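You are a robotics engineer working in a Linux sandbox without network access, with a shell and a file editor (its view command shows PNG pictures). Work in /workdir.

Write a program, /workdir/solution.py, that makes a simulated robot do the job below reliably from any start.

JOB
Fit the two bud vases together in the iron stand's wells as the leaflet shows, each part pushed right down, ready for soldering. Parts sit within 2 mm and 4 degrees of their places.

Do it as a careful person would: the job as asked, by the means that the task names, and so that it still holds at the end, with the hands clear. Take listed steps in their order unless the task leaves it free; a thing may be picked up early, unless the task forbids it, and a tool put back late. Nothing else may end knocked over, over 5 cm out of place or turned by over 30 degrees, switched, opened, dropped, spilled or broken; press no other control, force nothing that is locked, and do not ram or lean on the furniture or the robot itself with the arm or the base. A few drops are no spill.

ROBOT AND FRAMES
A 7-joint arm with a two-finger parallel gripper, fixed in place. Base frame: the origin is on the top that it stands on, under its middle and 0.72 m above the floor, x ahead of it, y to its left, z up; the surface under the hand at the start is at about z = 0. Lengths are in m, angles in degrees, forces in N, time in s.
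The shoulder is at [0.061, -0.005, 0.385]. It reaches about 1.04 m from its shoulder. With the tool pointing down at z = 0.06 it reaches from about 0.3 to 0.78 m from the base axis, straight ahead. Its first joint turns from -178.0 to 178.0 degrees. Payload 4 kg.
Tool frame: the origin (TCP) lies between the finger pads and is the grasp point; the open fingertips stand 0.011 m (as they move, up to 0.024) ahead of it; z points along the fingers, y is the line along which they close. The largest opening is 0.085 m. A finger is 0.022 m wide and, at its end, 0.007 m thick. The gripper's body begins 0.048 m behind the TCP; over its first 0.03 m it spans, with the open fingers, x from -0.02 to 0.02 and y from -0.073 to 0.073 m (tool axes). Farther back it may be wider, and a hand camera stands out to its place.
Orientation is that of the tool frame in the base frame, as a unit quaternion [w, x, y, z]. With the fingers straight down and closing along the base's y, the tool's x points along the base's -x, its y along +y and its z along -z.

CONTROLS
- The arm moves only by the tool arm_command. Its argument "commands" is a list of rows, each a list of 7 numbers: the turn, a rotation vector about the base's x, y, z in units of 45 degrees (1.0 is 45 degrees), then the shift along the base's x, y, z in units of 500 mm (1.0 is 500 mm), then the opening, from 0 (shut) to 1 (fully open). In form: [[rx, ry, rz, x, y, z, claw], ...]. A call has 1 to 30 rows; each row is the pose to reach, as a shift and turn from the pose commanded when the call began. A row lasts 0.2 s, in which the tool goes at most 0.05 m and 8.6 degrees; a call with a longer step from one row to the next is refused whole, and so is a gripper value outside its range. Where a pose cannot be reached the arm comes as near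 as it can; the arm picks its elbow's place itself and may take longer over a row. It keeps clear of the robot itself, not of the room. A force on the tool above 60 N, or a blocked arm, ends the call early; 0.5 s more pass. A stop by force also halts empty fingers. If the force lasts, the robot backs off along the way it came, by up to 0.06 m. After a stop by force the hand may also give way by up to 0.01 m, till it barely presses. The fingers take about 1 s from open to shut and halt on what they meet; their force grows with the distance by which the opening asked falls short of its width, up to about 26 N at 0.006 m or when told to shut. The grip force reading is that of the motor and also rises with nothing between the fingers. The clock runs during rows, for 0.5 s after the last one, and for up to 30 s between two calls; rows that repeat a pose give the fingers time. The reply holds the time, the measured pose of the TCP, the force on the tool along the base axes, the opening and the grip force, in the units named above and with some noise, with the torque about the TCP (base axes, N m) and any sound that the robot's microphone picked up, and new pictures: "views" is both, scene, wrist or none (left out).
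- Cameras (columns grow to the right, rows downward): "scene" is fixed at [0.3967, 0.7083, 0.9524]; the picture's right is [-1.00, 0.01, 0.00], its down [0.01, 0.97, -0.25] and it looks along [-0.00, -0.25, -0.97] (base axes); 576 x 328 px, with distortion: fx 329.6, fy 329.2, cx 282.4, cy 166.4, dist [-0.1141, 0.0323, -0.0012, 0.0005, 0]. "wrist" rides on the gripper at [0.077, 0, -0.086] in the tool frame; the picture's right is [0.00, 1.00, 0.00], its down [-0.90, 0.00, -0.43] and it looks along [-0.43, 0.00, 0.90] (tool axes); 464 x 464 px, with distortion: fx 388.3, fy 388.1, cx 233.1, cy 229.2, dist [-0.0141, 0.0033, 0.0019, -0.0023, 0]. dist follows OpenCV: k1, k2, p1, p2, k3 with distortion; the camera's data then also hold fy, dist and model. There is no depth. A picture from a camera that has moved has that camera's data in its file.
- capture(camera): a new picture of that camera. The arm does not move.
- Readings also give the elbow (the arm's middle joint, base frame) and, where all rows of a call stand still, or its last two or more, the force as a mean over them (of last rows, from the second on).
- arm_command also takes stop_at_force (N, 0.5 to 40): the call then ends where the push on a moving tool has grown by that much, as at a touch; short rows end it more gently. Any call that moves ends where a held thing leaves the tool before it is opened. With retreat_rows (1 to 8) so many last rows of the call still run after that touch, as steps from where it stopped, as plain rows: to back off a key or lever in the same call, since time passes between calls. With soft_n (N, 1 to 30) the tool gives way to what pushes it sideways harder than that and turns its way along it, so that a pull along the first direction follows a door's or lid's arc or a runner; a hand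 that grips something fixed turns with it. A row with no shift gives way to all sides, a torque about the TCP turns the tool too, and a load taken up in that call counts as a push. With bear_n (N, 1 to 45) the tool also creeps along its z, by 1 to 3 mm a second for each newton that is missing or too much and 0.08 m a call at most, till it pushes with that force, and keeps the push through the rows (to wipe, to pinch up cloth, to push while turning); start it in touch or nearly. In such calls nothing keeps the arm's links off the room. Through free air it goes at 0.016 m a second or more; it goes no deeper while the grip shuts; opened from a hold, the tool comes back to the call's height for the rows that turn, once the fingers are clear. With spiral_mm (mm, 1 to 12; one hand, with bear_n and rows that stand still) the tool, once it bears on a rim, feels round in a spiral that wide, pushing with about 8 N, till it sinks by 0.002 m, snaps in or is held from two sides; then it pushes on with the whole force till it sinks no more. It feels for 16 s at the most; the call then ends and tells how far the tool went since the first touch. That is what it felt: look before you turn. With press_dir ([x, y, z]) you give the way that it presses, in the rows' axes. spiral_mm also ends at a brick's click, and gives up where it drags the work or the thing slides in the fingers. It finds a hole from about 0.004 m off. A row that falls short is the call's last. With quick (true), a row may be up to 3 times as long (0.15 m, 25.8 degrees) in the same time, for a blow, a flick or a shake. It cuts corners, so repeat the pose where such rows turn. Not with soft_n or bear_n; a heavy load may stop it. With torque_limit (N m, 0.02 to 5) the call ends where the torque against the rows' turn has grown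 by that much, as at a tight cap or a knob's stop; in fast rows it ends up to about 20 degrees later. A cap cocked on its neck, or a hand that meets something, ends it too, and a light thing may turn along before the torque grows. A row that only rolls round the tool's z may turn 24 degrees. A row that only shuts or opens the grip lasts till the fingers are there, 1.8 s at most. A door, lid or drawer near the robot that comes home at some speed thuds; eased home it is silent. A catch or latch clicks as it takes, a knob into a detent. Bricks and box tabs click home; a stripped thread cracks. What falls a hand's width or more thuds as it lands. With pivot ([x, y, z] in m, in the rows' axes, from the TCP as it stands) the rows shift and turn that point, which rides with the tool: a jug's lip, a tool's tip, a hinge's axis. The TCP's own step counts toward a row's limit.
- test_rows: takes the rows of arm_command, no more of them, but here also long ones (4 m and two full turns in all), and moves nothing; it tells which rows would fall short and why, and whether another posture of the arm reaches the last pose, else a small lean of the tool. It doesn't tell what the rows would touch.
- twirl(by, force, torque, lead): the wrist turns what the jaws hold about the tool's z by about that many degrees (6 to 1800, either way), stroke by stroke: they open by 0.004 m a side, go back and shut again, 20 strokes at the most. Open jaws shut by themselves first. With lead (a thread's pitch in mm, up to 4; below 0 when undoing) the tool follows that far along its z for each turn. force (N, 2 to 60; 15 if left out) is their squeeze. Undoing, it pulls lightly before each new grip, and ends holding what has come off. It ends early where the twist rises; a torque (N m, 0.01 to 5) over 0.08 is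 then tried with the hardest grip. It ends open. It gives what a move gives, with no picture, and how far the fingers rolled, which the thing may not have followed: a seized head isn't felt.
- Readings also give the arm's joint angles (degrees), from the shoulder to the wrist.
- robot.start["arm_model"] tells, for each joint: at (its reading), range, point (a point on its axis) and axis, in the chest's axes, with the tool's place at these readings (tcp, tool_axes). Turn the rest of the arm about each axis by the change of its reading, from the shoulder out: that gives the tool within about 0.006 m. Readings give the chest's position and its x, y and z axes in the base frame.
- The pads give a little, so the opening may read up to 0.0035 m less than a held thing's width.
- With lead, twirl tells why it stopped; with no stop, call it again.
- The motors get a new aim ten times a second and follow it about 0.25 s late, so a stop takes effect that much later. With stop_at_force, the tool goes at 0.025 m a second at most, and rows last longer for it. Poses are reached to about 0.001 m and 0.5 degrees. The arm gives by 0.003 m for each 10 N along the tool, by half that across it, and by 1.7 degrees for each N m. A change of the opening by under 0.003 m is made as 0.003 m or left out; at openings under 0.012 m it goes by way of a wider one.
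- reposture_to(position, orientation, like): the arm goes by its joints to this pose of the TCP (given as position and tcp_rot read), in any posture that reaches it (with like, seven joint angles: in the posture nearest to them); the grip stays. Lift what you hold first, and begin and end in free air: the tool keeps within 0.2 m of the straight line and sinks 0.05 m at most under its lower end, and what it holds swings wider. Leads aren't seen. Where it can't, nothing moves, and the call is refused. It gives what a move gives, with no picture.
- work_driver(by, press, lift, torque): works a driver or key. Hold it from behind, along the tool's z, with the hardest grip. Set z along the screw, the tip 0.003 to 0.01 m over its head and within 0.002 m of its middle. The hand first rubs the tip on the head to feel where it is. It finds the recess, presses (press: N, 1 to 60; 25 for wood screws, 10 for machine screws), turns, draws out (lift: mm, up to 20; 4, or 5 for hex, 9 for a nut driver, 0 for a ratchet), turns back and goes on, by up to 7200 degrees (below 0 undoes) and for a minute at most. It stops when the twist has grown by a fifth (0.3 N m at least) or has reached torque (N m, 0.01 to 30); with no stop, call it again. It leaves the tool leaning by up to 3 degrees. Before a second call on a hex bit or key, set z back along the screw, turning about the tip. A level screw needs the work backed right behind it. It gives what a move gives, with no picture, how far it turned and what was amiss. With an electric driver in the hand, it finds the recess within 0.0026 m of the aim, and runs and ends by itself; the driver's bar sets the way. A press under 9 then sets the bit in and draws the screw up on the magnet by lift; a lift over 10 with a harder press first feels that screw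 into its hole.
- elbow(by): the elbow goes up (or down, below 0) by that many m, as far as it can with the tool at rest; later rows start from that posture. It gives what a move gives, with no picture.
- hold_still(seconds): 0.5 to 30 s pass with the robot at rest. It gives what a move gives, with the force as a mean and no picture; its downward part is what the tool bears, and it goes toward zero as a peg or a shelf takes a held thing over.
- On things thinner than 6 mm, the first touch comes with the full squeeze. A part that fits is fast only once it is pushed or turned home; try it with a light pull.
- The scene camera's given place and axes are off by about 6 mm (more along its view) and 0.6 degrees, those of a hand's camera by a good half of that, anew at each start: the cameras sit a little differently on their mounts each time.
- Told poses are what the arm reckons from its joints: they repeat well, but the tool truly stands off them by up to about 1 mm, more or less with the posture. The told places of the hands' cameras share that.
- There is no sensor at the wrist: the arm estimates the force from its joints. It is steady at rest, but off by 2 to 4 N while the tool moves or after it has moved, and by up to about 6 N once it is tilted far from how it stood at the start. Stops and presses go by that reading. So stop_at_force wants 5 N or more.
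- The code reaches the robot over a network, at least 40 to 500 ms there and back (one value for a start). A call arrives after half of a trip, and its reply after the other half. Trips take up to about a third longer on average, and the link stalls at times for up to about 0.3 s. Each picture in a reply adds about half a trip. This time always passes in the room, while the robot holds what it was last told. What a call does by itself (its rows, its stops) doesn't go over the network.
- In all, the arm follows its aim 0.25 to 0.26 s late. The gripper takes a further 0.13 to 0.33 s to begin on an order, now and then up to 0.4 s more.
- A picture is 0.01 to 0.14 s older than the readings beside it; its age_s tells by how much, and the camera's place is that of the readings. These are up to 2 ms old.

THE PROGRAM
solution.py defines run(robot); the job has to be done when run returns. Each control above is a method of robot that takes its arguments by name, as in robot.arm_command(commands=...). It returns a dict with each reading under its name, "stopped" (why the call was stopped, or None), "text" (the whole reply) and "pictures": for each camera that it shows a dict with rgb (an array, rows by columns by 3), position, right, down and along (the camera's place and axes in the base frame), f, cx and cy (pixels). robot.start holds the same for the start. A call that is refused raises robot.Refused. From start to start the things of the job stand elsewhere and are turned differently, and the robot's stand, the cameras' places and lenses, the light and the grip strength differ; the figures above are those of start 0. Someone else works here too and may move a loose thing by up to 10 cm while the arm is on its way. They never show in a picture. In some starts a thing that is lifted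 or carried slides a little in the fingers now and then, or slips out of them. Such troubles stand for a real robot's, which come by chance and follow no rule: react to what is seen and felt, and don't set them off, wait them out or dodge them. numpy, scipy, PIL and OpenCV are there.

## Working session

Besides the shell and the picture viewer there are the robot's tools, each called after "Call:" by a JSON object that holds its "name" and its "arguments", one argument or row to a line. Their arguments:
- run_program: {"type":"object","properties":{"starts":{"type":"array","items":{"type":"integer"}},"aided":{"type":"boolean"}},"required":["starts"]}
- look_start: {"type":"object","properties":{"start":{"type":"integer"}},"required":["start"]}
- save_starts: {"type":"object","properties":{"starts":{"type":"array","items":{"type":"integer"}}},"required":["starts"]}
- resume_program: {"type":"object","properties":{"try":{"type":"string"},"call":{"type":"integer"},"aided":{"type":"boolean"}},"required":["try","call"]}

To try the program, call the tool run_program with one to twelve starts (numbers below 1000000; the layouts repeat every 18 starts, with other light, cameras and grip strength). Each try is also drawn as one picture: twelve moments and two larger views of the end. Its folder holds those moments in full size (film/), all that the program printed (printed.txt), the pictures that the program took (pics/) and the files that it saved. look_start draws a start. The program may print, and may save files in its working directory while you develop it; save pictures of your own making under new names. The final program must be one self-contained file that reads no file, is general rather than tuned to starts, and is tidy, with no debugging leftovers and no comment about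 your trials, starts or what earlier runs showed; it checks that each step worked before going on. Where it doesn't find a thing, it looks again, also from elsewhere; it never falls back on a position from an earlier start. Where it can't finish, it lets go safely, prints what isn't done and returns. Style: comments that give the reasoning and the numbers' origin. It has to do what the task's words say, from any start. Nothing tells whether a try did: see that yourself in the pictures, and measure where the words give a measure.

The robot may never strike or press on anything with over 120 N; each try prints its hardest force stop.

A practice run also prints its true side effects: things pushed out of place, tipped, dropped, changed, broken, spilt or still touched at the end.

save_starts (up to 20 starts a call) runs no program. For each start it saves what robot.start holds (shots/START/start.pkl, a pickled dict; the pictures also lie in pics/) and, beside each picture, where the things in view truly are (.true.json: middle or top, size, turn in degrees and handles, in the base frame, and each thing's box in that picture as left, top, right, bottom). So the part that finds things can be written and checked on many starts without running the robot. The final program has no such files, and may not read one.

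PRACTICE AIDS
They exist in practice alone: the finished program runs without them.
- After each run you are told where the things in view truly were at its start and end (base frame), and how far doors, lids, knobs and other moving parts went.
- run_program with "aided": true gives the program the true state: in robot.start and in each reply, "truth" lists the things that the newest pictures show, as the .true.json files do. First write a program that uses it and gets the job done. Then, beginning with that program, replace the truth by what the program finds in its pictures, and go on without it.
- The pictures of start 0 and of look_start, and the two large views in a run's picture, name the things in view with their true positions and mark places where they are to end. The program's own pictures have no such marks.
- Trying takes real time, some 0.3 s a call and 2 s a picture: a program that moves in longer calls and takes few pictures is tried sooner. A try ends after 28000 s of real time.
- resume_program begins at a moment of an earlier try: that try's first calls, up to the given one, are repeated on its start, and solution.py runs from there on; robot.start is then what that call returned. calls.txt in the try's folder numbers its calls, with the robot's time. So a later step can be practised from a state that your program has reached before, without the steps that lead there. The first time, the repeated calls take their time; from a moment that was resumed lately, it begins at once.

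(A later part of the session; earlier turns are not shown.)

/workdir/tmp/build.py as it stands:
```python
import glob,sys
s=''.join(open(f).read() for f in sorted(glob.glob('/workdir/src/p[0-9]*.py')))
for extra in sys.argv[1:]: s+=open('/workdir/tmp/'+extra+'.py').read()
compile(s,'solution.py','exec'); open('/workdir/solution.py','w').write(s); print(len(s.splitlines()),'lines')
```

Call:
{"name": "run_program", "arguments": {
  "starts": [100,101,102,103,104,105,106,107,108,109,110,111],
  "aided": false
}}

```text
start 100: the program ran to its end; ended at 769 s after 469 calls; force stops 0; side effects: none; picture: runs/019_start100/film.png
truly, at the start (base frame, m): vase foot middle [0.595, 0.073, 0.036], turned 74.0 degrees; vase foot middle [0.61, 0.32, 0.036], turned -10.0 degrees; brass bead middle [0.617, -0.121, 0.017], turned -162.0 degrees; brass bead middle [0.498, 0.302, 0.017], turned 155.0 degrees; engraved belly middle [0.44, -0.09, 0.055], turned 90.0 degrees; engraved belly middle [0.434, 0.391, 0.055], turned 176.0 degrees; vase shoulder middle [0.529, -0.068, 0.036], turned 21.0 degrees; vase shoulder middle [0.44, 0.275, 0.036], turned 90.0 degrees; brass bead middle [0.549, 0.004, 0.017], turned -39.0 degrees; brass bead middle [0.445, 0.196, 0.017], turned -5.0 degrees; vase neck middle [0.62, 0.005, 0.035], turned 156.0 degrees; vase neck middle [0.532, 0.362, 0.035], turned -134.0 degrees; flared mouth middle [0.6, 0.143, 0.026], turned -175.0 degrees; flared mouth middle [0.609, 0.394, 0.026], turned 163.0 degrees; hand brush middle [0.395, -0.275, 0.039], turned -174.0 degrees; water dish middle [0.642, -0.255, 0.028], turned 90.0 degrees
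truly, at the end (base frame, m): vase foot middle [0.51, 0.09, 0.052], turned 164.0 degrees; vase foot middle [0.51, 0.18, 0.052], turned -148.0 degrees; brass bead middle [0.51, 0.181, 0.178], turned 178.0 degrees; brass bead middle [0.51, 0.091, 0.178], turned -156.0 degrees; engraved belly middle [0.51, 0.091, 0.108], turned -130.0 degrees; engraved belly middle [0.51, 0.18, 0.108], turned 36.0 degrees; vase shoulder middle [0.51, 0.181, 0.168], turned -69.0 degrees; vase shoulder middle [0.51, 0.09, 0.168], turned 130.0 degrees; brass bead middle [0.51, 0.18, 0.061], turned -130.0 degrees; brass bead middle [0.51, 0.091, 0.061], turned 82.0 degrees; vase neck middle [0.51, 0.09, 0.205], turned -115.0 degrees; vase neck middle [0.511, 0.181, 0.205], turned 96.0 degrees; flared mouth middle [0.51, 0.09, 0.233], turned -96.0 degrees; flared mouth middle [0.511, 0.18, 0.233], turned 3.0 degrees; iron soldering stand middle [0.51, 0.135, 0.023], turned 90.0 degrees; vase parts board middle [0.51, 0.135, 0.01], turned 90.0 degrees
Both vases are fitted.

start 101: the program ran to its end; ended at 982 s after 496 calls; force stops 0; side effects: none; picture: runs/019_start101/film.png
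truly, at the start (base frame, m): vase foot middle [0.495, 0.402, 0.036], turned 173.0 degrees; vase foot middle [0.344, 0.566, 0.036], turned 106.0 degrees; brass bead middle [0.476, 0.302, 0.017], turned 168.0 degrees; brass bead middle [0.258, 0.637, 0.017], turned -56.0 degrees; engraved belly middle [0.445, 0.247, 0.055], turned 135.0 degrees; engraved belly middle [0.095, 0.554, 0.055], turned -100.0 degrees; vase shoulder middle [0.255, 0.418, 0.036], turned 50.0 degrees; vase shoulder middle [0.216, 0.567, 0.036], turned 136.0 degrees; brass bead middle [0.421, 0.378, 0.017], turned 135.0 degrees; brass bead middle [0.379, 0.337, 0.017], turned 73.0 degrees; vase neck middle [0.402, 0.284, 0.035], turned 50.0 degrees; vase neck middle [0.158, 0.587, 0.035], turned 76.0 degrees; flared mouth middle [0.432, 0.486, 0.026], turned -162.0 degrees; flared mouth middle [0.226, 0.706, 0.026], turned 105.0 degrees; bud vase leaflet middle [0.098, 0.278, 0.133], turned 133.0 degrees; iron soldering stand middle [0.336, 0.456, 0.023], turned 135.0 degrees
truly, at the end (base frame, m): vase foot middle [0.304, 0.488, 0.052], turned 81.0 degrees; vase foot middle [0.368, 0.425, 0.052], turned -174.0 degrees; brass bead middle [0.304, 0.488, 0.178], turned 118.0 degrees; brass bead middle [0.368, 0.425, 0.178], turned -5.0 degrees; engraved belly middle [0.368, 0.425, 0.108], turned -85.0 degrees; engraved belly middle [0.304, 0.488, 0.108], turned 90.0 degrees; vase shoulder middle [0.368, 0.425, 0.168], turned 80.0 degrees; vase shoulder middle [0.304, 0.488, 0.168], turned 40.0 degrees; brass bead middle [0.368, 0.425, 0.061], turned 165.0 degrees; brass bead middle [0.305, 0.488, 0.061], turned -66.0 degrees; vase neck middle [0.368, 0.424, 0.205], turned -169.0 degrees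; vase neck middle [0.304, 0.488, 0.205], turned -64.0 degrees; flared mouth middle [0.368, 0.425, 0.233], turned -112.0 degrees; flared mouth middle [0.304, 0.488, 0.233], turned -45.0 degrees; iron soldering stand middle [0.336, 0.456, 0.023], turned 135.0 degrees; vase parts board middle [0.336, 0.456, 0.01], turned 135.0 degrees
Setback: the arm stopped in row 4: the held thing left the tool; the commanded pose is now the measured one.
Both vases are fitted.

start 102: the program ran to its end; ended at 761 s after 471 calls; force stops 0; side effects: none; picture: runs/019_start102/film.png
truly, at the start (base frame, m): vase foot middle [0.255, 0.4, 0.036], turned -89.0 degrees; vase foot middle [0.348, 0.569, 0.036], turned 156.0 degrees; brass bead middle [0.298, 0.343, 0.017], turned -110.0 degrees; brass bead middle [0.248, 0.562, 0.017], turned 84.0 degrees; engraved belly middle [0.482, 0.237, 0.055], turned -137.0 degrees; engraved belly middle [0.1, 0.551, 0.055], turned -111.0 degrees; vase shoulder middle [0.532, 0.356, 0.036], turned 116.0 degrees; vase shoulder middle [0.187, 0.506, 0.036], turned 135.0 degrees; brass bead middle [0.398, 0.344, 0.017], turned 37.0 degrees; brass bead middle [0.465, 0.418, 0.017], turned 66.0 degrees; vase neck middle [0.389, 0.286, 0.035], turned -173.0 degrees; vase neck middle [0.173, 0.626, 0.035], turned 135.0 degrees; flared mouth middle [0.442, 0.484, 0.026], turned -71.0 degrees; flared mouth middle [0.23, 0.668, 0.026], turned 135.0 degrees; hand brush middle [0.544, 0.085, 0.039], turned -129.0 degrees; bud vase leaflet middle [0.207, 0.211, 0.133], turned 139.0 degrees
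truly, at the end (base frame, m): vase foot middle [0.305, 0.488, 0.052], turned 111.0 degrees; vase foot middle [0.368, 0.424, 0.052], turned -114.0 degrees; brass bead middle [0.305, 0.488, 0.178], turned 19.0 degrees; brass bead middle [0.305, 0.487, 0.061], turned -16.0 degrees; engraved belly middle [0.305, 0.488, 0.108], turned -177.0 degrees; engraved belly middle [0.368, 0.424, 0.108], turned -101.0 degrees; vase shoulder middle [0.304, 0.488, 0.168], turned 27.0 degrees; vase shoulder middle [0.368, 0.425, 0.168], turned 175.0 degrees; brass bead middle [0.368, 0.425, 0.061], turned 87.0 degrees; brass bead middle [0.368, 0.425, 0.178], turned 155.0 degrees; vase neck middle [0.368, 0.424, 0.205], turned -23.0 degrees; vase neck middle [0.304, 0.488, 0.205], turned -6.0 degrees; flared mouth middle [0.368, 0.424, 0.233], turned 10.0 degrees; flared mouth middle [0.304, 0.488, 0.233], turned -75.0 degrees; iron soldering stand middle [0.336, 0.456, 0.023], turned 135.0 degrees; vase parts board middle [0.336, 0.456, 0.01], turned 135.0 degrees
Both vases are fitted.

start 103: the program ran to its end; ended at 934 s after 469 calls; force stops 0; side effects: none; picture: runs/019_start103/film.png
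truly, at the start (base frame, m): vase foot middle [0.429, 0.199, 0.036], turned 140.0 degrees; vase foot middle [0.526, 0.264, 0.036], turned -156.0 degrees; brass bead middle [0.575, 0.015, 0.017], turned -154.0 degrees; brass bead middle [0.438, 0.038, 0.017], turned 91.0 degrees; engraved belly middle [0.596, -0.06, 0.055], turned 28.0 degrees; engraved belly middle [0.451, 0.386, 0.055], turned -134.0 degrees; vase shoulder middle [0.424, -0.046, 0.036], turned 20.0 degrees; vase shoulder middle [0.44, 0.275, 0.036], turned 90.0 degrees; brass bead middle [0.584, 0.112, 0.017], turned -13.0 degrees; brass bead middle [0.59, 0.177, 0.017], turned 0.0 degrees; vase neck middle [0.509, -0.043, 0.035], turned 7.0 degrees; vase neck middle [0.53, 0.321, 0.035], turned 100.0 degrees; flared mouth middle [0.429, 0.099, 0.026], turned 162.0 degrees; flared mouth middle [0.585, 0.36, 0.026], turned 90.0 degrees; hand brush middle [0.395, -0.275, 0.039], turned -174.0 degrees; water dish middle [0.642, -0.255, 0.028], turned 90.0 degrees
truly, at the end (base frame, m): vase foot middle [0.51, 0.09, 0.052], turned 171.0 degrees; vase foot middle [0.51, 0.18, 0.052], turned 74.0 degrees; brass bead middle [0.511, 0.18, 0.178], turned 116.0 degrees; brass bead middle [0.51, 0.091, 0.178], turned -78.0 degrees; engraved belly middle [0.511, 0.09, 0.108], turned 118.0 degrees; engraved belly middle [0.511, 0.18, 0.108], turned 86.0 degrees; vase shoulder middle [0.51, 0.18, 0.168], turned -10.0 degrees; vase shoulder middle [0.51, 0.09, 0.168], turned 130.0 degrees; brass bead middle [0.51, 0.09, 0.061], turned 76.0 degrees; brass bead middle [0.51, 0.18, 0.061], turned -90.0 degrees; vase neck middle [0.51, 0.09, 0.205], turned 100.0 degrees; vase neck middle [0.511, 0.18,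 0.205], turned -33.0 degrees; flared mouth middle [0.51, 0.09, 0.233], turned 122.0 degrees; flared mouth middle [0.51, 0.18, 0.233], turned -40.0 degrees; iron soldering stand middle [0.51, 0.135, 0.023], turned 90.0 degrees; vase parts board middle [0.51, 0.135, 0.01], turned 90.0 degrees
Both vases are fitted.

start 104: the program ran to its end; ended at 821 s after 471 calls; force stops 0; side effects: none; picture: runs/019_start104/film.png
truly, at the start (base frame, m): vase foot middle [0.47, 0.39, 0.036], turned -115.0 degrees; vase foot middle [0.293, 0.605, 0.036], turned 135.0 degrees; brass bead middle [0.273, 0.392, 0.017], turned 83.0 degrees; brass bead middle [0.216, 0.583, 0.017], turned 135.0 degrees; engraved belly middle [0.459, 0.227, 0.055], turned 18.0 degrees; engraved belly middle [0.092, 0.576, 0.055], turned -136.0 degrees; vase shoulder middle [0.368, 0.291, 0.036], turned -138.0 degrees; vase shoulder middle [0.141, 0.513, 0.036], turned 96.0 degrees; brass bead middle [0.441, 0.448, 0.017], turned 14.0 degrees; brass bead middle [0.364, 0.565, 0.017], turned -74.0 degrees; vase neck middle [0.52, 0.424, 0.035], turned 146.0 degrees; vase neck middle [0.231, 0.45, 0.035], turned 158.0 degrees; flared mouth middle [0.532, 0.351, 0.026], turned -32.0 degrees; flared mouth middle [0.226, 0.684, 0.026], turned 144.0 degrees; iron soldering stand middle [0.336, 0.456, 0.023], turned 135.0 degrees; bud vase leaflet middle [0.151, 0.224, 0.133], turned 136.0 degrees
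truly, at the end (base frame, m): vase foot middle [0.368, 0.425, 0.052], turned -25.0 degrees; vase foot middle [0.304, 0.488, 0.052], turned 6.0 degrees; brass bead middle [0.368, 0.424, 0.178], turned 54.0 degrees; brass bead middle [0.305, 0.488, 0.178], turned 4.0 degrees; engraved belly middle [0.368, 0.425, 0.108], turned 158.0 degrees; engraved belly middle [0.305, 0.488, 0.108], turned 65.0 degrees; vase shoulder middle [0.368, 0.425, 0.168], turned 22.0 degrees; vase shoulder middle [0.305, 0.488, 0.168], turned -64.0 degrees; brass bead middle [0.368, 0.424, 0.061], turned 104.0 degrees; brass bead middle [0.304, 0.488, 0.061], turned -175.0 degrees; vase neck middle [0.304, 0.488, 0.205], turned 57.0 degrees; vase neck middle [0.368, 0.424, 0.205], turned 128.0 degrees; flared mouth middle [0.368, 0.424, 0.233], turned 58.0 degrees; flared mouth middle [0.304, 0.488, 0.233], turned 4.0 degrees; iron soldering stand middle [0.336, 0.456, 0.023], turned 135.0 degrees; vase parts board middle [0.336, 0.456, 0.01], turned 135.0 degrees
Both vases are fitted.

start 105: the program ran to its end; ended at 1592 s after 645 calls; force stops 0; side effects: none; picture: runs/019_start105/film.png
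truly, at the start (base frame, m): vase foot middle [0.484, 0.414, 0.036], turned 135.0 degrees; vase foot middle [0.287, 0.352, 0.036], turned 103.0 degrees; brass bead middle [0.455, 0.317, 0.017], turned 40.0 degrees; brass bead middle [0.313, 0.584, 0.017], turned 64.0 degrees; engraved belly middle [0.445, 0.247, 0.055], turned 135.0 degrees; engraved belly middle [0.257, 0.612, 0.055], turned -42.0 degrees; vase shoulder middle [0.374, 0.284, 0.036], turned -142.0 degrees; vase shoulder middle [0.228, 0.411, 0.036], turned -162.0 degrees; brass bead middle [0.357, 0.548, 0.017], turned 112.0 degrees; brass bead middle [0.458, 0.485, 0.017], turned -156.0 degrees; vase neck middle [0.404, 0.495, 0.035], turned 173.0 degrees; vase neck middle [0.173, 0.626, 0.035], turned 135.0 degrees; flared mouth middle [0.554, 0.317, 0.026], turned 161.0 degrees; flared mouth middle [0.167, 0.478, 0.026], turned 6.0 degrees; iron soldering stand middle [0.336, 0.456, 0.023], turned 135.0 degrees; vase parts board middle [0.336, 0.456, 0.01], turned 135.0 degrees
truly, at the end (base frame, m): vase foot middle [0.305, 0.488, 0.052], turned 45.0 degrees; vase foot middle [0.368, 0.424, 0.052], turned 152.0 degrees; brass bead middle [0.368, 0.425, 0.178], turned 141.0 degrees; brass bead middle [0.304, 0.488, 0.178], turned -26.0 degrees; engraved belly middle [0.305, 0.488, 0.108], turned 94.0 degrees; engraved belly middle [0.368, 0.424, 0.108], turned -2.0 degrees; vase shoulder middle [0.304, 0.488, 0.168], turned -165.0 degrees; vase shoulder middle [0.368, 0.424, 0.168], turned 158.0 degrees; brass bead middle [0.368, 0.424, 0.061], turned -157.0 degrees; brass bead middle [0.305, 0.488, 0.061], turned 114.0 degrees; vase neck middle [0.368, 0.424, 0.205], turned -97.0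 degrees; vase neck middle [0.304, 0.488, 0.205], turned 15.0 degrees; flared mouth middle [0.304, 0.488, 0.233], turned 131.0 degrees; flared mouth middle [0.368, 0.424, 0.233], turned 98.0 degrees; iron soldering stand middle [0.336, 0.456, 0.023], turned 135.0 degrees; vase parts board middle [0.336, 0.456, 0.01], turned 135.0 degrees
Setback: a bead is not where it was.
Setback: a bead is not where it was.
Setback: a bead is not where it was.
Setback: a bead is not where it was.
Setback: no bead was found that the hand can get at.
Setback: no bead was found that the hand can get at.
Both vases are fitted.

start 106: the program ran to its end; ended at 974 s after 493 calls; force stops 0; side effects: none; picture: runs/019_start106/film.png
truly, at the start (base frame, m): vase foot middle [0.373, 0.53, 0.036], turned 36.0 degrees; vase foot middle [0.335, 0.605, 0.036], turned -130.0 degrees; brass bead middle [0.463, 0.336, 0.017], turned 135.0 degrees; brass bead middle [0.215, 0.646, 0.017], turned 38.0 degrees; engraved belly middle [0.486, 0.242, 0.055], turned 113.0 degrees; engraved belly middle [0.095, 0.574, 0.055], turned -147.0 degrees; vase shoulder middle [0.396, 0.283, 0.036], turned 177.0 degrees; vase shoulder middle [0.308, 0.365, 0.036], turned 39.0 degrees; brass bead middle [0.441, 0.407, 0.017], turned 112.0 degrees; brass bead middle [0.434, 0.477, 0.017], turned 140.0 degrees; vase neck middle [0.502, 0.413, 0.035], turned 68.0 degrees; vase neck middle [0.173, 0.626, 0.035], turned 135.0 degrees; flared mouth middle [0.535, 0.315, 0.026], turned 160.0 degrees; flared mouth middle [0.187, 0.451, 0.026], turned -89.0 degrees; bud vase leaflet middle [0.151, 0.227, 0.133], turned 139.0 degrees; iron soldering stand middle [0.336, 0.456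, 0.023], turned 135.0 degrees
truly, at the end (base frame, m): vase foot middle [0.368, 0.425, 0.052], turned 126.0 degrees; vase foot middle [0.305, 0.488, 0.052], turned 140.0 degrees; brass bead middle [0.368, 0.425, 0.178], turned -130.0 degrees; brass bead middle [0.304, 0.489, 0.178], turned -62.0 degrees; engraved belly middle [0.368, 0.425, 0.108], turned -117.0 degrees; engraved belly middle [0.304, 0.489, 0.108], turned 63.0 degrees; vase shoulder middle [0.304, 0.488, 0.168], turned 147.0 degrees; vase shoulder middle [0.368, 0.425, 0.168], turned -11.0 degrees; brass bead middle [0.368, 0.425, 0.061], turned -109.0 degrees; brass bead middle [0.305, 0.488, 0.061], turned 50.0 degrees; vase neck middle [0.368, 0.424, 0.205], turned 158.0 degrees; vase neck middle [0.304, 0.488, 0.205], turned -6.0 degrees; flared mouth middle [0.304, 0.488, 0.233], turned 120.0 degrees; flared mouth middle [0.368, 0.425, 0.233], turned -9.0 degrees; iron soldering stand middle [0.336, 0.456, 0.023], turned 135.0 degrees; vase parts board middle [0.336, 0.456, 0.01], turned 135.0 degrees
Setback: the arm stopped in row 5: the held thing left the tool; the commanded pose is now the measured one.
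Both vases are fitted.

start 107: the program ran to its end; ended at 941 s after 531 calls; force stops 0; side effects: none; picture: runs/019_start107/film.png
truly, at the start (base frame, m): vase foot middle [0.658, -0.032, 0.036], turned 130.0 degrees; vase foot middle [0.665, 0.203, 0.036], turned -129.0 degrees; brass bead middle [0.66, 0.054, 0.017], turned 26.0 degrees; brass bead middle [0.638, 0.1, 0.017], turned -91.0 degrees; engraved belly middle [0.496, -0.174, 0.055], turned 39.0 degrees; engraved belly middle [0.458, 0.17, 0.055], turned 115.0 degrees; vase shoulder middle [0.49, -0.055, 0.036], turned 90.0 degrees; vase shoulder middle [0.467, 0.029, 0.036], turned -48.0 degrees; brass bead middle [0.525, 0.209, 0.017], turned 106.0 degrees; brass bead middle [0.452, 0.338, 0.017], turned 132.0 degrees; vase neck middle [0.561, -0.032, 0.035], turned 165.0 degrees; vase neck middle [0.591, 0.294, 0.035], turned 108.0 degrees; flared mouth middle [0.633, -0.16, 0.026], turned 179.0 degrees; flared mouth middle [0.508, 0.289, 0.026], turned 95.0 degrees; iron soldering stand middle [0.56, 0.085, 0.023], turned 90.0 degrees; vase parts board middle [0.56, 0.085, 0.01], turned 90.0 degrees
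truly, at the end (base frame, m): vase foot middle [0.56, 0.041, 0.052], turned -151.0 degrees; vase foot middle [0.56, 0.13, 0.052], turned 131.0 degrees; brass bead middle [0.56, 0.04, 0.178], turned 115.0 degrees; brass bead middle [0.56, 0.041, 0.061], turned 40.0 degrees; engraved belly middle [0.56, 0.13, 0.108], turned -1.0 degrees; engraved belly middle [0.56, 0.041, 0.108], turned 135.0 degrees; vase shoulder middle [0.56, 0.13, 0.168], turned 51.0 degrees; vase shoulder middle [0.56, 0.04, 0.168], turned -8.0 degrees; brass bead middle [0.56, 0.13, 0.061], turned 16.0 degrees; brass bead middle [0.56, 0.13, 0.178], turned 12.0 degrees; vase neck middle [0.56, 0.04, 0.205], turned -65.0 degrees; vase neck middle [0.559, 0.13, 0.205], turned -16.0 degrees; flared mouth middle [0.559, 0.13, 0.233], turned 142.0 degrees; flared mouth middle [0.56, 0.041, 0.233], turned 136.0 degrees; iron soldering stand middle [0.56, 0.085, 0.023], turned 90.0 degrees; vase parts board middle [0.56, 0.085, 0.01], turned 90.0 degrees
Setback: the arm stopped in row 3: the held thing left the tool; the commanded pose is now the measured one.
Setback: the arm stopped in row 4: the held thing left the tool; the commanded pose is now the measured one.
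Both vases are fitted.

start 108: the program ran to its end; ended at 835 s after 486 calls; force stops 0; side effects: none; picture: runs/019_start108/film.png
truly, at the start (base frame, m): vase foot middle [0.487, 0.446, 0.036], turned -149.0 degrees; vase foot middle [0.321, 0.618, 0.036], turned -115.0 degrees; brass bead middle [0.414, 0.472, 0.017], turned -48.0 degrees; brass bead middle [0.216, 0.583, 0.017], turned 135.0 degrees; engraved belly middle [0.445, 0.247, 0.055], turned 135.0 degrees; engraved belly middle [0.127, 0.566, 0.055], turned 135.0 degrees; vase shoulder middle [0.328, 0.338, 0.036], turned 5.0 degrees; vase shoulder middle [0.195, 0.471, 0.036], turned 97.0 degrees; brass bead middle [0.421, 0.378, 0.017], turned 135.0 degrees; brass bead middle [0.233, 0.534, 0.017], turned 166.0 degrees; vase neck middle [0.39, 0.508, 0.035], turned 49.0 degrees; vase neck middle [0.169, 0.607, 0.035], turned 28.0 degrees; flared mouth middle [0.548, 0.35, 0.026], turned 135.0 degrees; flared mouth middle [0.235, 0.648, 0.026], turned 20.0 degrees; bud vase leaflet middle [0.19, 0.217, 0.133], turned 142.0 degrees; iron soldering stand middle [0.336, 0.456, 0.023], turned 135.0 degrees
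truly, at the end (base frame, m): vase foot middle [0.368, 0.425, 0.052], turned -59.0 degrees; vase foot middle [0.304, 0.489, 0.052], turned 107.0 degrees; brass bead middle [0.368, 0.425, 0.061], turned 12.0 degrees; brass bead middle [0.305, 0.489, 0.178], turned -4.0 degrees; engraved belly middle [0.304, 0.488, 0.108], turned 95.0 degrees; engraved belly middle [0.368, 0.425, 0.108], turned 175.0 degrees; vase shoulder middle [0.368, 0.425, 0.168], turned 25.0 degrees; vase shoulder middle [0.304, 0.488, 0.168], turned -62.0 degrees; brass bead middle [0.305, 0.489, 0.061], turned -15.0 degrees; brass bead middle [0.368, 0.425, 0.178], turned -164.0 degrees; vase neck middle [0.368, 0.424, 0.205], turned 139.0 degrees; vase neck middle [0.304, 0.488, 0.205], turned -102.0 degrees; flared mouth middle [0.305, 0.488, 0.233], turned 45.0 degrees; flared mouth middle [0.368, 0.424, 0.233], turned 58.0 degrees; iron soldering stand middle [0.336, 0.456, 0.023], turned 135.0 degrees; vase parts board middle [0.336, 0.456, 0.01], turned 135.0 degrees
Setback: a foot is not where it was.
Both vases are fitted.

start 109: the program ran to its end; ended at 837 s after 473 calls; force stops 0; side effects: none; picture: runs/019_start109/film.png
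truly, at the start (base frame, m): vase foot middle [0.49, 0.432, 0.036], turned 162.0 degrees; vase foot middle [0.239, 0.591, 0.036], turned 145.0 degrees; brass bead middle [0.463, 0.336, 0.017], turned 135.0 degrees; brass bead middle [0.303, 0.375, 0.017], turned 109.0 degrees; engraved belly middle [0.436, 0.502, 0.055], turned 55.0 degrees; engraved belly middle [0.231, 0.414, 0.055], turned 137.0 degrees; vase shoulder middle [0.363, 0.31, 0.036], turned 141.0 degrees; vase shoulder middle [0.166, 0.477, 0.036], turned -78.0 degrees; brass bead middle [0.451, 0.287, 0.017], turned 59.0 degrees; brass bead middle [0.126, 0.539, 0.017], turned -157.0 degrees; vase neck middle [0.437, 0.225, 0.035], turned 178.0 degrees; vase neck middle [0.35, 0.575, 0.035], turned -156.0 degrees; flared mouth middle [0.53, 0.356, 0.026], turned 125.0 degrees; flared mouth middle [0.258, 0.681, 0.026], turned 156.0 degrees; iron soldering stand middle [0.336, 0.456, 0.023], turned 135.0 degrees; vase parts board middle [0.336, 0.456, 0.01], turned 135.0 degrees
truly, at the end (base frame, m): vase foot middle [0.304, 0.488, 0.052], turned 22.0 degrees; vase foot middle [0.368, 0.425, 0.052], turned -165.0 degrees; brass bead middle [0.304, 0.488, 0.061], turned 45.0 degrees; brass bead middle [0.368, 0.425, 0.061], turned -101.0 degrees; engraved belly middle [0.368, 0.425, 0.108], turned 145.0 degrees; engraved belly middle [0.304, 0.488, 0.108], turned -33.0 degrees; vase shoulder middle [0.368, 0.425, 0.168], turned -69.0 degrees; vase shoulder middle [0.304, 0.488, 0.168], turned 102.0 degrees; brass bead middle [0.368, 0.425, 0.178], turned 158.0 degrees; brass bead middle [0.304, 0.488, 0.178], turned 63.0 degrees; vase neck middle [0.304, 0.488, 0.205], turned 159.0 degrees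; vase neck middle [0.368, 0.425, 0.205], turned -66.0 degrees; flared mouth middle [0.368, 0.425, 0.233], turned -135.0 degrees; flared mouth middle [0.304, 0.488, 0.233], turned 26.0 degrees; iron soldering stand middle [0.336, 0.456, 0.023], turned 135.0 degrees; vase parts board middle [0.336, 0.456, 0.01], turned 135.0 degrees
Both vases are fitted.

start 110: the program ran to its end; ended at 789 s after 473 calls; force stops 0; side effects: none; picture: runs/019_start110/film.png
truly, at the start (base frame, m): vase foot middle [0.41, 0.194, 0.036], turned -22.0 degrees; vase foot middle [0.612, 0.279, 0.036], turned -150.0 degrees; brass bead middle [0.488, -0.09, 0.017], turned 118.0 degrees; brass bead middle [0.515, 0.31, 0.017], turned 90.0 degrees; engraved belly middle [0.402, -0.117, 0.055], turned -135.0 degrees; engraved belly middle [0.44, 0.36, 0.055], turned 90.0 degrees; vase shoulder middle [0.418, 0.03, 0.036], turned 125.0 degrees; vase shoulder middle [0.44, 0.275, 0.036], turned 90.0 degrees; brass bead middle [0.578, 0.159, 0.017], turned -2.0 degrees; brass bead middle [0.529, 0.247, 0.017], turned 117.0 degrees; vase neck middle [0.515, 0.018, 0.035], turned 180.0 degrees; vase neck middle [0.555, 0.352, 0.035], turned -152.0 degrees; flared mouth middle [0.585, -0.09, 0.026], turned 90.0 degrees; flared mouth middle [0.616, 0.383, 0.026], turned -117.0 degrees; iron soldering stand middle [0.51, 0.135, 0.023], turned 90.0 degrees; vase parts board middle [0.51, 0.135, 0.01], turned 90.0 degrees
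truly, at the end (base frame, m): vase foot middle [0.51, 0.09, 0.052], turned -12.0 degrees; vase foot middle [0.511, 0.18, 0.052], turned 80.0 degrees; brass bead middle [0.51, 0.18, 0.178], turned 38.0 degrees; brass bead middle [0.51, 0.091, 0.178], turned 131.0 degrees; engraved belly middle [0.511, 0.18, 0.108], turned -144.0 degrees; engraved belly middle [0.51, 0.091, 0.108], turned 130.0 degrees; vase shoulder middle [0.51, 0.09, 0.168], turned 145.0 degrees; vase shoulder middle [0.51, 0.18, 0.168], turned -50.0 degrees; brass bead middle [0.51, 0.18, 0.061], turned -112.0 degrees; brass bead middle [0.51, 0.09, 0.061], turned 147.0 degrees; vase neck middle [0.51, 0.09, 0.205], turned -51.0 degrees; vase neck middle [0.511, 0.18, 0.205], turned 68.0 degrees; flared mouth middle [0.51, 0.09, 0.233], turned -120.0 degrees; flared mouth middle [0.511, 0.18, 0.233], turned 94.0 degrees; iron soldering stand middle [0.51, 0.135, 0.023], turned 90.0 degrees; vase parts board middle [0.51, 0.135, 0.01], turned 90.0 degrees
Both vases are fitted.

start 111: the program ran to its end; ended at 798 s after 485 calls; force stops 0; side effects: none; picture: runs/019_start111/film.png
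truly, at the start (base frame, m): vase foot middle [0.459, 0.484, 0.036], turned 39.0 degrees; vase foot middle [0.274, 0.621, 0.036], turned 35.0 degrees; brass bead middle [0.48, 0.398, 0.017], turned 90.0 degrees; brass bead middle [0.359, 0.584, 0.017], turned -15.0 degrees; engraved belly middle [0.48, 0.264, 0.055], turned 16.0 degrees; engraved belly middle [0.311, 0.373, 0.055], turned -130.0 degrees; vase shoulder middle [0.385, 0.308, 0.036], turned 135.0 degrees; vase shoulder middle [0.171, 0.465, 0.036], turned 52.0 degrees; brass bead middle [0.459, 0.35, 0.017], turned -69.0 degrees; brass bead middle [0.379, 0.533, 0.017], turned 122.0 degrees; vase neck middle [0.231, 0.417, 0.035], turned -178.0 degrees; vase neck middle [0.225, 0.499, 0.035], turned 169.0 degrees; flared mouth middle [0.548, 0.35, 0.026], turned 135.0 degrees; flared mouth middle [0.105, 0.583, 0.026], turned -35.0 degrees; bud vase leaflet middle [0.138, 0.254, 0.133], turned 129.0 degrees; iron soldering stand middle [0.336, 0.456, 0.023], turned 135.0 degrees
truly, at the end (base frame, m): vase foot middle [0.368, 0.425, 0.052], turned 129.0 degrees; vase foot middle [0.304, 0.488, 0.052], turned -65.0 degrees; brass bead middle [0.367, 0.425, 0.178], turned 110.0 degrees; brass bead middle [0.305, 0.488, 0.061], turned -105.0 degrees; engraved belly middle [0.304, 0.488, 0.108], turned -74.0 degrees; engraved belly middle [0.367, 0.425, 0.108], turned -90.0 degrees; vase shoulder middle [0.367, 0.424, 0.168], turned -85.0 degrees; vase shoulder middle [0.305, 0.488, 0.168], turned -49.0 degrees; brass bead middle [0.305, 0.488, 0.178], turned -47.0 degrees; brass bead middle [0.367, 0.425, 0.061], turned -157.0 degrees; vase neck middle [0.304, 0.488, 0.205], turned -48.0 degrees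; vase neck middle [0.368, 0.424, 0.205], turned 89.0 degrees; flared mouth middle [0.367, 0.424, 0.233], turned -135.0 degrees; flared mouth middle [0.305, 0.488, 0.233], turned 175.0 degrees; iron soldering stand middle [0.336, 0.456, 0.023], turned 135.0 degrees; vase parts board middle [0.336, 0.456, 0.01], turned 135.0 degrees
Setback: a bead is not where it was.
Both vases are fitted.
```

```bash
cd /workdir && md5sum solution.py && ls runs/019_start105 && ls runs/019_start105/pics | wc -l && cat runs/019_start105/printed.txt && sed -n 1,20p runs/019_start105/calls.txt | cut -c1-200
```

```text
e18ef36bf27fbb3624af20a7ca76ed3d  solution.py
calls.txt
film
film.png
pics
printed.txt
solution.py
390
Setback: a bead is not where it was.
Setback: a bead is not where it was.
Setback: a bead is not where it was.
Setback: a bead is not where it was.
Setback: no bead was found that the hand can get at.
Setback: no bead was found that the hand can get at.
Both vases are fitted.
1 1.2 s arm_command
2 6.8 s arm_command
3 7.8 s arm_command
4 8.7 s arm_command
5 11.7 s arm_command
6 12.6 s arm_command
7 16.7 s arm_command
8 17.6 s arm_command
9 22.2 s arm_command
10 23.1 s arm_command
11 27.6 s arm_command
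12 28.5 s arm_command
13 33.1 s arm_command
14 34.0 s arm_command
15 35.8 s arm_command
16 40.3 s arm_command
17 41.2 s arm_command
18 44.4 s arm_command
19 45.2 s arm_command
20 48.2 s arm_command
```

View /workdir/runs/019_start105/film.png

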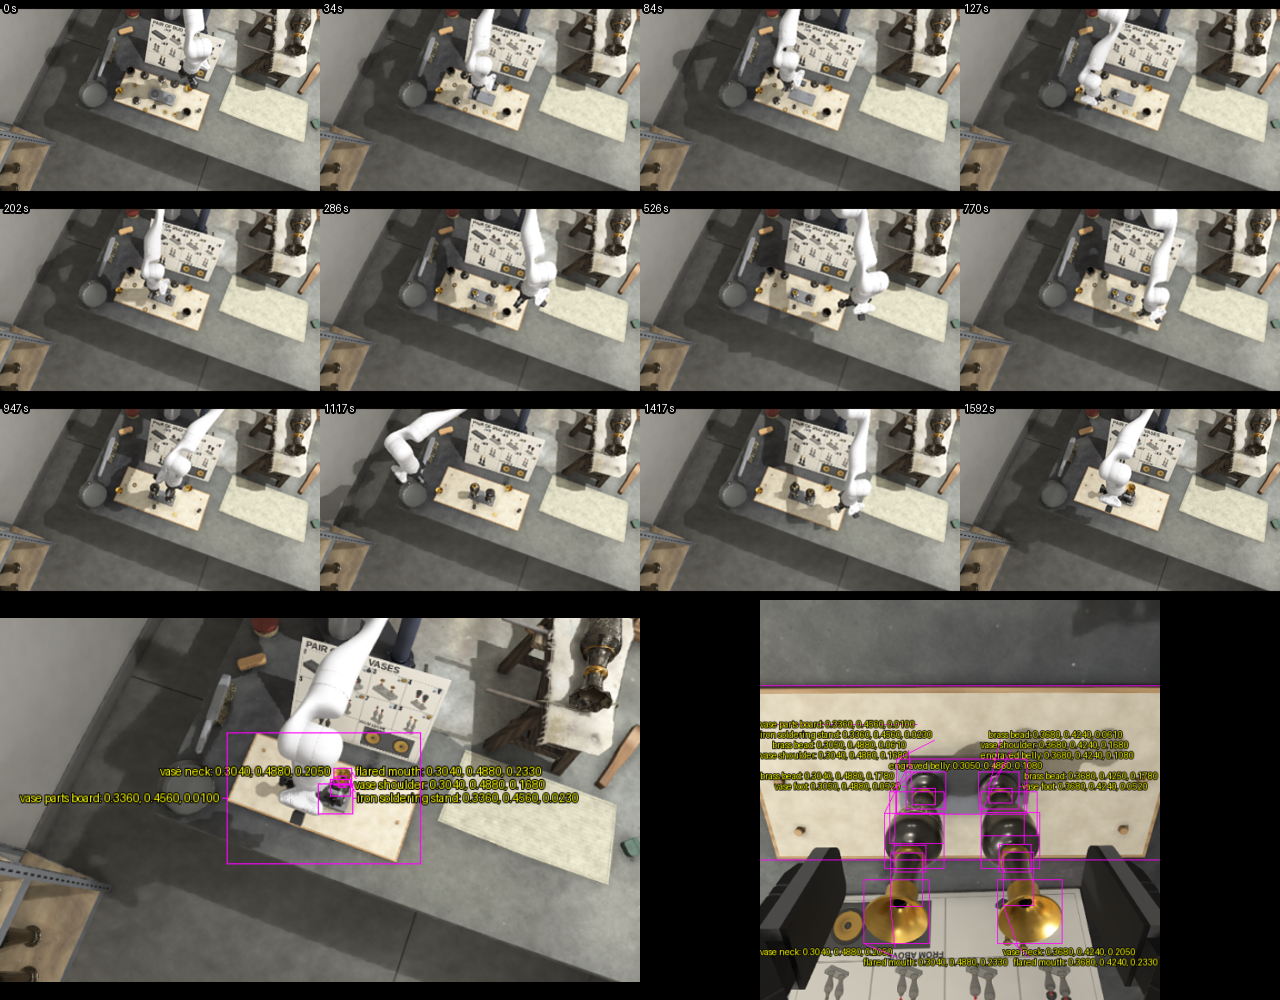

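```bash
cd /workdir && python3 tmp/build.py wrap && cat tmp/dev.py | head -60; ls runs/019_start105/pics | head -8; awk '{t=$2; if (t-p>15) print $0, " gap", t-p; p=t}' runs/019_start105/calls.txt
```

```text
1584 lines
import sys,glob,pickle,json,os,time
import numpy as np, cv2
np.set_printoptions(suppress=True,linewidth=200,precision=3)
for f in sorted(glob.glob('/workdir/src/p[0-9]*.py')): exec(compile(open(f).read(),f,'exec'))
NAME={'vase foot':'FOOT','brass bead':'BEAD','engraved belly':'BELLY','vase shoulder':'SHOULDER','vase neck':'NECK','flared mouth':'MOUTH'}
def loadrun(d):
    s=int(d.split('start')[1]); L=pickle.load(open(d+'/log.pkl','rb'))
    start=pickle.load(open(f'/workdir/shots/{s}/start.pkl','rb')) if os.path.exists(f'/workdir/shots/{s}/start.pkl') else None
    files=[f for f in sorted(glob.glob(d+'/pics/*_wrist.png'),key=lambda f:int(os.path.basename(f).split('_')[0])) if '000_' not in f]
    out=[]
    for (t,l),f in zip([(t,l) for t,l in L if 'wrist' in l['pictures']],files):
        l['pictures']['wrist']['rgb']=cv2.imread(f)[:,:,::-1].copy(); out.append((t,l))
    return start,out
def truth(l):
    return [(Part(globals()[NAME[t['name']]],np.r_[t['centre'][:2],t['foot_top_z'][0]],UP),t['tilt']) for t in l['truth'] if t['name'] in NAME]
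def overlay(view,things,others=(),sc=3,pad=12,gamma=.7,size=None):
    P=np.vstack([view.outline(t,others,step=2)[0] for t in things]); uv=view.project(P)
    if not len(uv): uv=np.zeros((1,2))
    im=cv2.resize((255*(view.picture['rgb'][:,:,::-1]/255.)**gamma).astype(np.uint8),None,fx=sc,fy=sc,interpolation=cv2.INTER_CUBIC)
    for p in uv: cv2.circle(im,(int(round((p[0]+.5)*sc-.5)),int(round((p[1]+.5)*sc-.5))),1 if sc>2 else 0,(0,255,0),-1)
    lo=np.maximum(uv.min(0)-pad,0).astype(int)*sc; hi=(uv.max(0)+pad).astype(int)*sc
    im=im[lo[1]:hi[1],lo[0]:hi[0]]
    if size: f=size/max(im.shape[:2]); im=cv2.resize(im,None,fx=f,fy=f,interpolation=cv2.INTER_AREA)
    return im
def montage(ims,cols,out='/workdir/tmp/m.png'):
    h=max(i.shape[0] for i in ims); w=max(i.shape[1] for i in ims)
    M=np.zeros(((len(ims)+cols-1)//cols*h,cols*w,3),np.uint8)
    for k,i in enumerate(ims): M[k//cols*h:k//cols*h+i.shape[0],k%cols*w:k%cols*w+i.shape[1]]=i
    cv2.imwrite(out,M)
RUNS=['/workdir/runs/006_start2']+[f'/workdir/runs/007_start{s}' for s in (0,1,3,4,5,6,7,8,9,10)]
def loadcal(d):
    start,L=loadrun(d); m=Mount(start); c=pickle.load(open('/workdir/tmp/cal.pkl','rb'))[d]; m.place,m.axes=c[:2]
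    return L,m,Bench(Stand(*c[2:]))
KN={k.name:k for k in STEPS}
def loadnew(d):
    """list of (reply, state, view) of a run made with the wrapper"""
    L=pickle.load(open(d+'/log.pkl','rb'))
    files=[f for f in sorted(glob.glob(d+'/pics/*_wrist.png'),key=lambda f:int(os.path.basename(f).split('_')[0])) if not os.path.basename(f).startswith('000_')]
    out=[]
    assert len(files)==len(L),(len(files),len(L))
    return [(l,s,f) for (t,l,s),f in zip(L,files)]
def mkview(item,mount=None):
    l,s,f=item; l['pictures']['wrist']['rgb']=cv2.imread(f)[:,:,::-1].copy()
    m=Mount(l)
    m.told_axes=TOLD.get(os.path.dirname(f),m.told_axes)
    m.place,m.axes=mount or s['mount']
    return View(l,m)
TOLD={}
def mkpart(t): return Part(KN[t[0]],t[1],t[2])
def mkbench(s):
    b=Bench(Stand(*s['stand'])); b.loose=[mkpart(t) for t in s['loose']]; b.vases={k:[mkpart(t) for t in v] for k,v in s['vases'].items()}; return b
000_scene.json
000_scene.png
000_wrist.json
000_wrist.png
005_wrist.json
005_wrist.png
007_wrist.json
007_wrist.png
160 341.8 s arm_command  gap 32.8
185 424.7 s arm_command  gap 33.8
196 481.8 s arm_command  gap 32.8
204 525.9 s test_rows  gap 30.2
221 592.1 s arm_command  gap 33.8
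232 649.0 s arm_command  gap 32.8
240 693.1 s test_rows  gap 30.2
438 1060.3 s arm_command  gap 30.2
449 1117.2 s arm_command  gap 32.8
457 1166.6 s arm_command  gap 35.5
463 1207.3 s arm_command  gap 31.7
474 1264.6 s arm_command  gap 32.8
482 1308.9 s test_rows  gap 30.3
```

Call:
{"name": "run_program", "arguments": {
  "starts": [105],
  "aided": true
}}

```text
start 105: the program ran to its end; ended at 2158 s after 645 calls; force stops 0; side effects: none; picture: runs/020_start105/film.png
truly, at the start (base frame, m): vase foot middle [0.484, 0.414, 0.036], turned 135.0 degrees; vase foot middle [0.287, 0.352, 0.036], turned 103.0 degrees; brass bead middle [0.455, 0.317, 0.017], turned 40.0 degrees; brass bead middle [0.313, 0.584, 0.017], turned 64.0 degrees; engraved belly middle [0.445, 0.247, 0.055], turned 135.0 degrees; engraved belly middle [0.257, 0.612, 0.055], turned -42.0 degrees; vase shoulder middle [0.374, 0.284, 0.036], turned -142.0 degrees; vase shoulder middle [0.228, 0.411, 0.036], turned -162.0 degrees; brass bead middle [0.357, 0.548, 0.017], turned 112.0 degrees; brass bead middle [0.458, 0.485, 0.017], turned -156.0 degrees; vase neck middle [0.404, 0.495, 0.035], turned 173.0 degrees; vase neck middle [0.173, 0.626, 0.035], turned 135.0 degrees; flared mouth middle [0.554, 0.317, 0.026], turned 161.0 degrees; flared mouth middle [0.167, 0.478, 0.026], turned 6.0 degrees; iron soldering stand middle [0.336, 0.456, 0.023], turned 135.0 degrees; vase parts board middle [0.336, 0.456, 0.01], turned 135.0 degrees
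truly, at the end (base frame, m): vase foot middle [0.304, 0.488, 0.052], turned 45.0 degrees; vase foot middle [0.368, 0.425, 0.052], turned -177.0 degrees; brass bead middle [0.368, 0.425, 0.178], turned -159.0 degrees; brass bead middle [0.313, 0.584, 0.017], turned 65.0 degrees; engraved belly middle [0.305, 0.488, 0.109], turned 95.0 degrees; engraved belly middle [0.368, 0.424, 0.109], turned 5.0 degrees; vase shoulder middle [0.304, 0.488, 0.168], turned -163.0 degrees; vase shoulder middle [0.368, 0.424, 0.168], turned 158.0 degrees; brass bead middle [0.368, 0.425, 0.061], turned -158.0 degrees; brass bead middle [0.305, 0.487, 0.061], turned 114.0 degrees; vase neck middle [0.405, 0.495, 0.035], turned 173.0 degrees; vase neck middle [0.173, 0.626, 0.035], turned 135.0 degrees; flared mouth middle [0.555, 0.317, 0.026], turned 161.0 degrees; flared mouth middle [0.167, 0.478, 0.026], turned 6.0 degrees; iron soldering stand middle [0.336, 0.456, 0.023], turned 135.0 degrees; vase parts board middle [0.336, 0.456, 0.01], turned 135.0 degrees
Setback: a bead is not where it was.
Setback: a bead is not where it was.
Setback: a bead is not where it was.
Setback: a bead is not where it was.
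Setback: a bead is not where it was.
Setback: a bead is not where it was.
Setback: no bead was found that the hand can get at.
Setback: no bead was found that the hand can get at.
Setback: no bead was found that the hand can get at.
Setback: no bead was found that the hand can get at.
Setback: no bead was found that the hand can get at.
Setback: no bead was found that the hand can get at.
Setback: no bead was found that the hand can get at.
Not done: still to be fitted are 2 x neck, 2 x mouth, 1 x bead.
```

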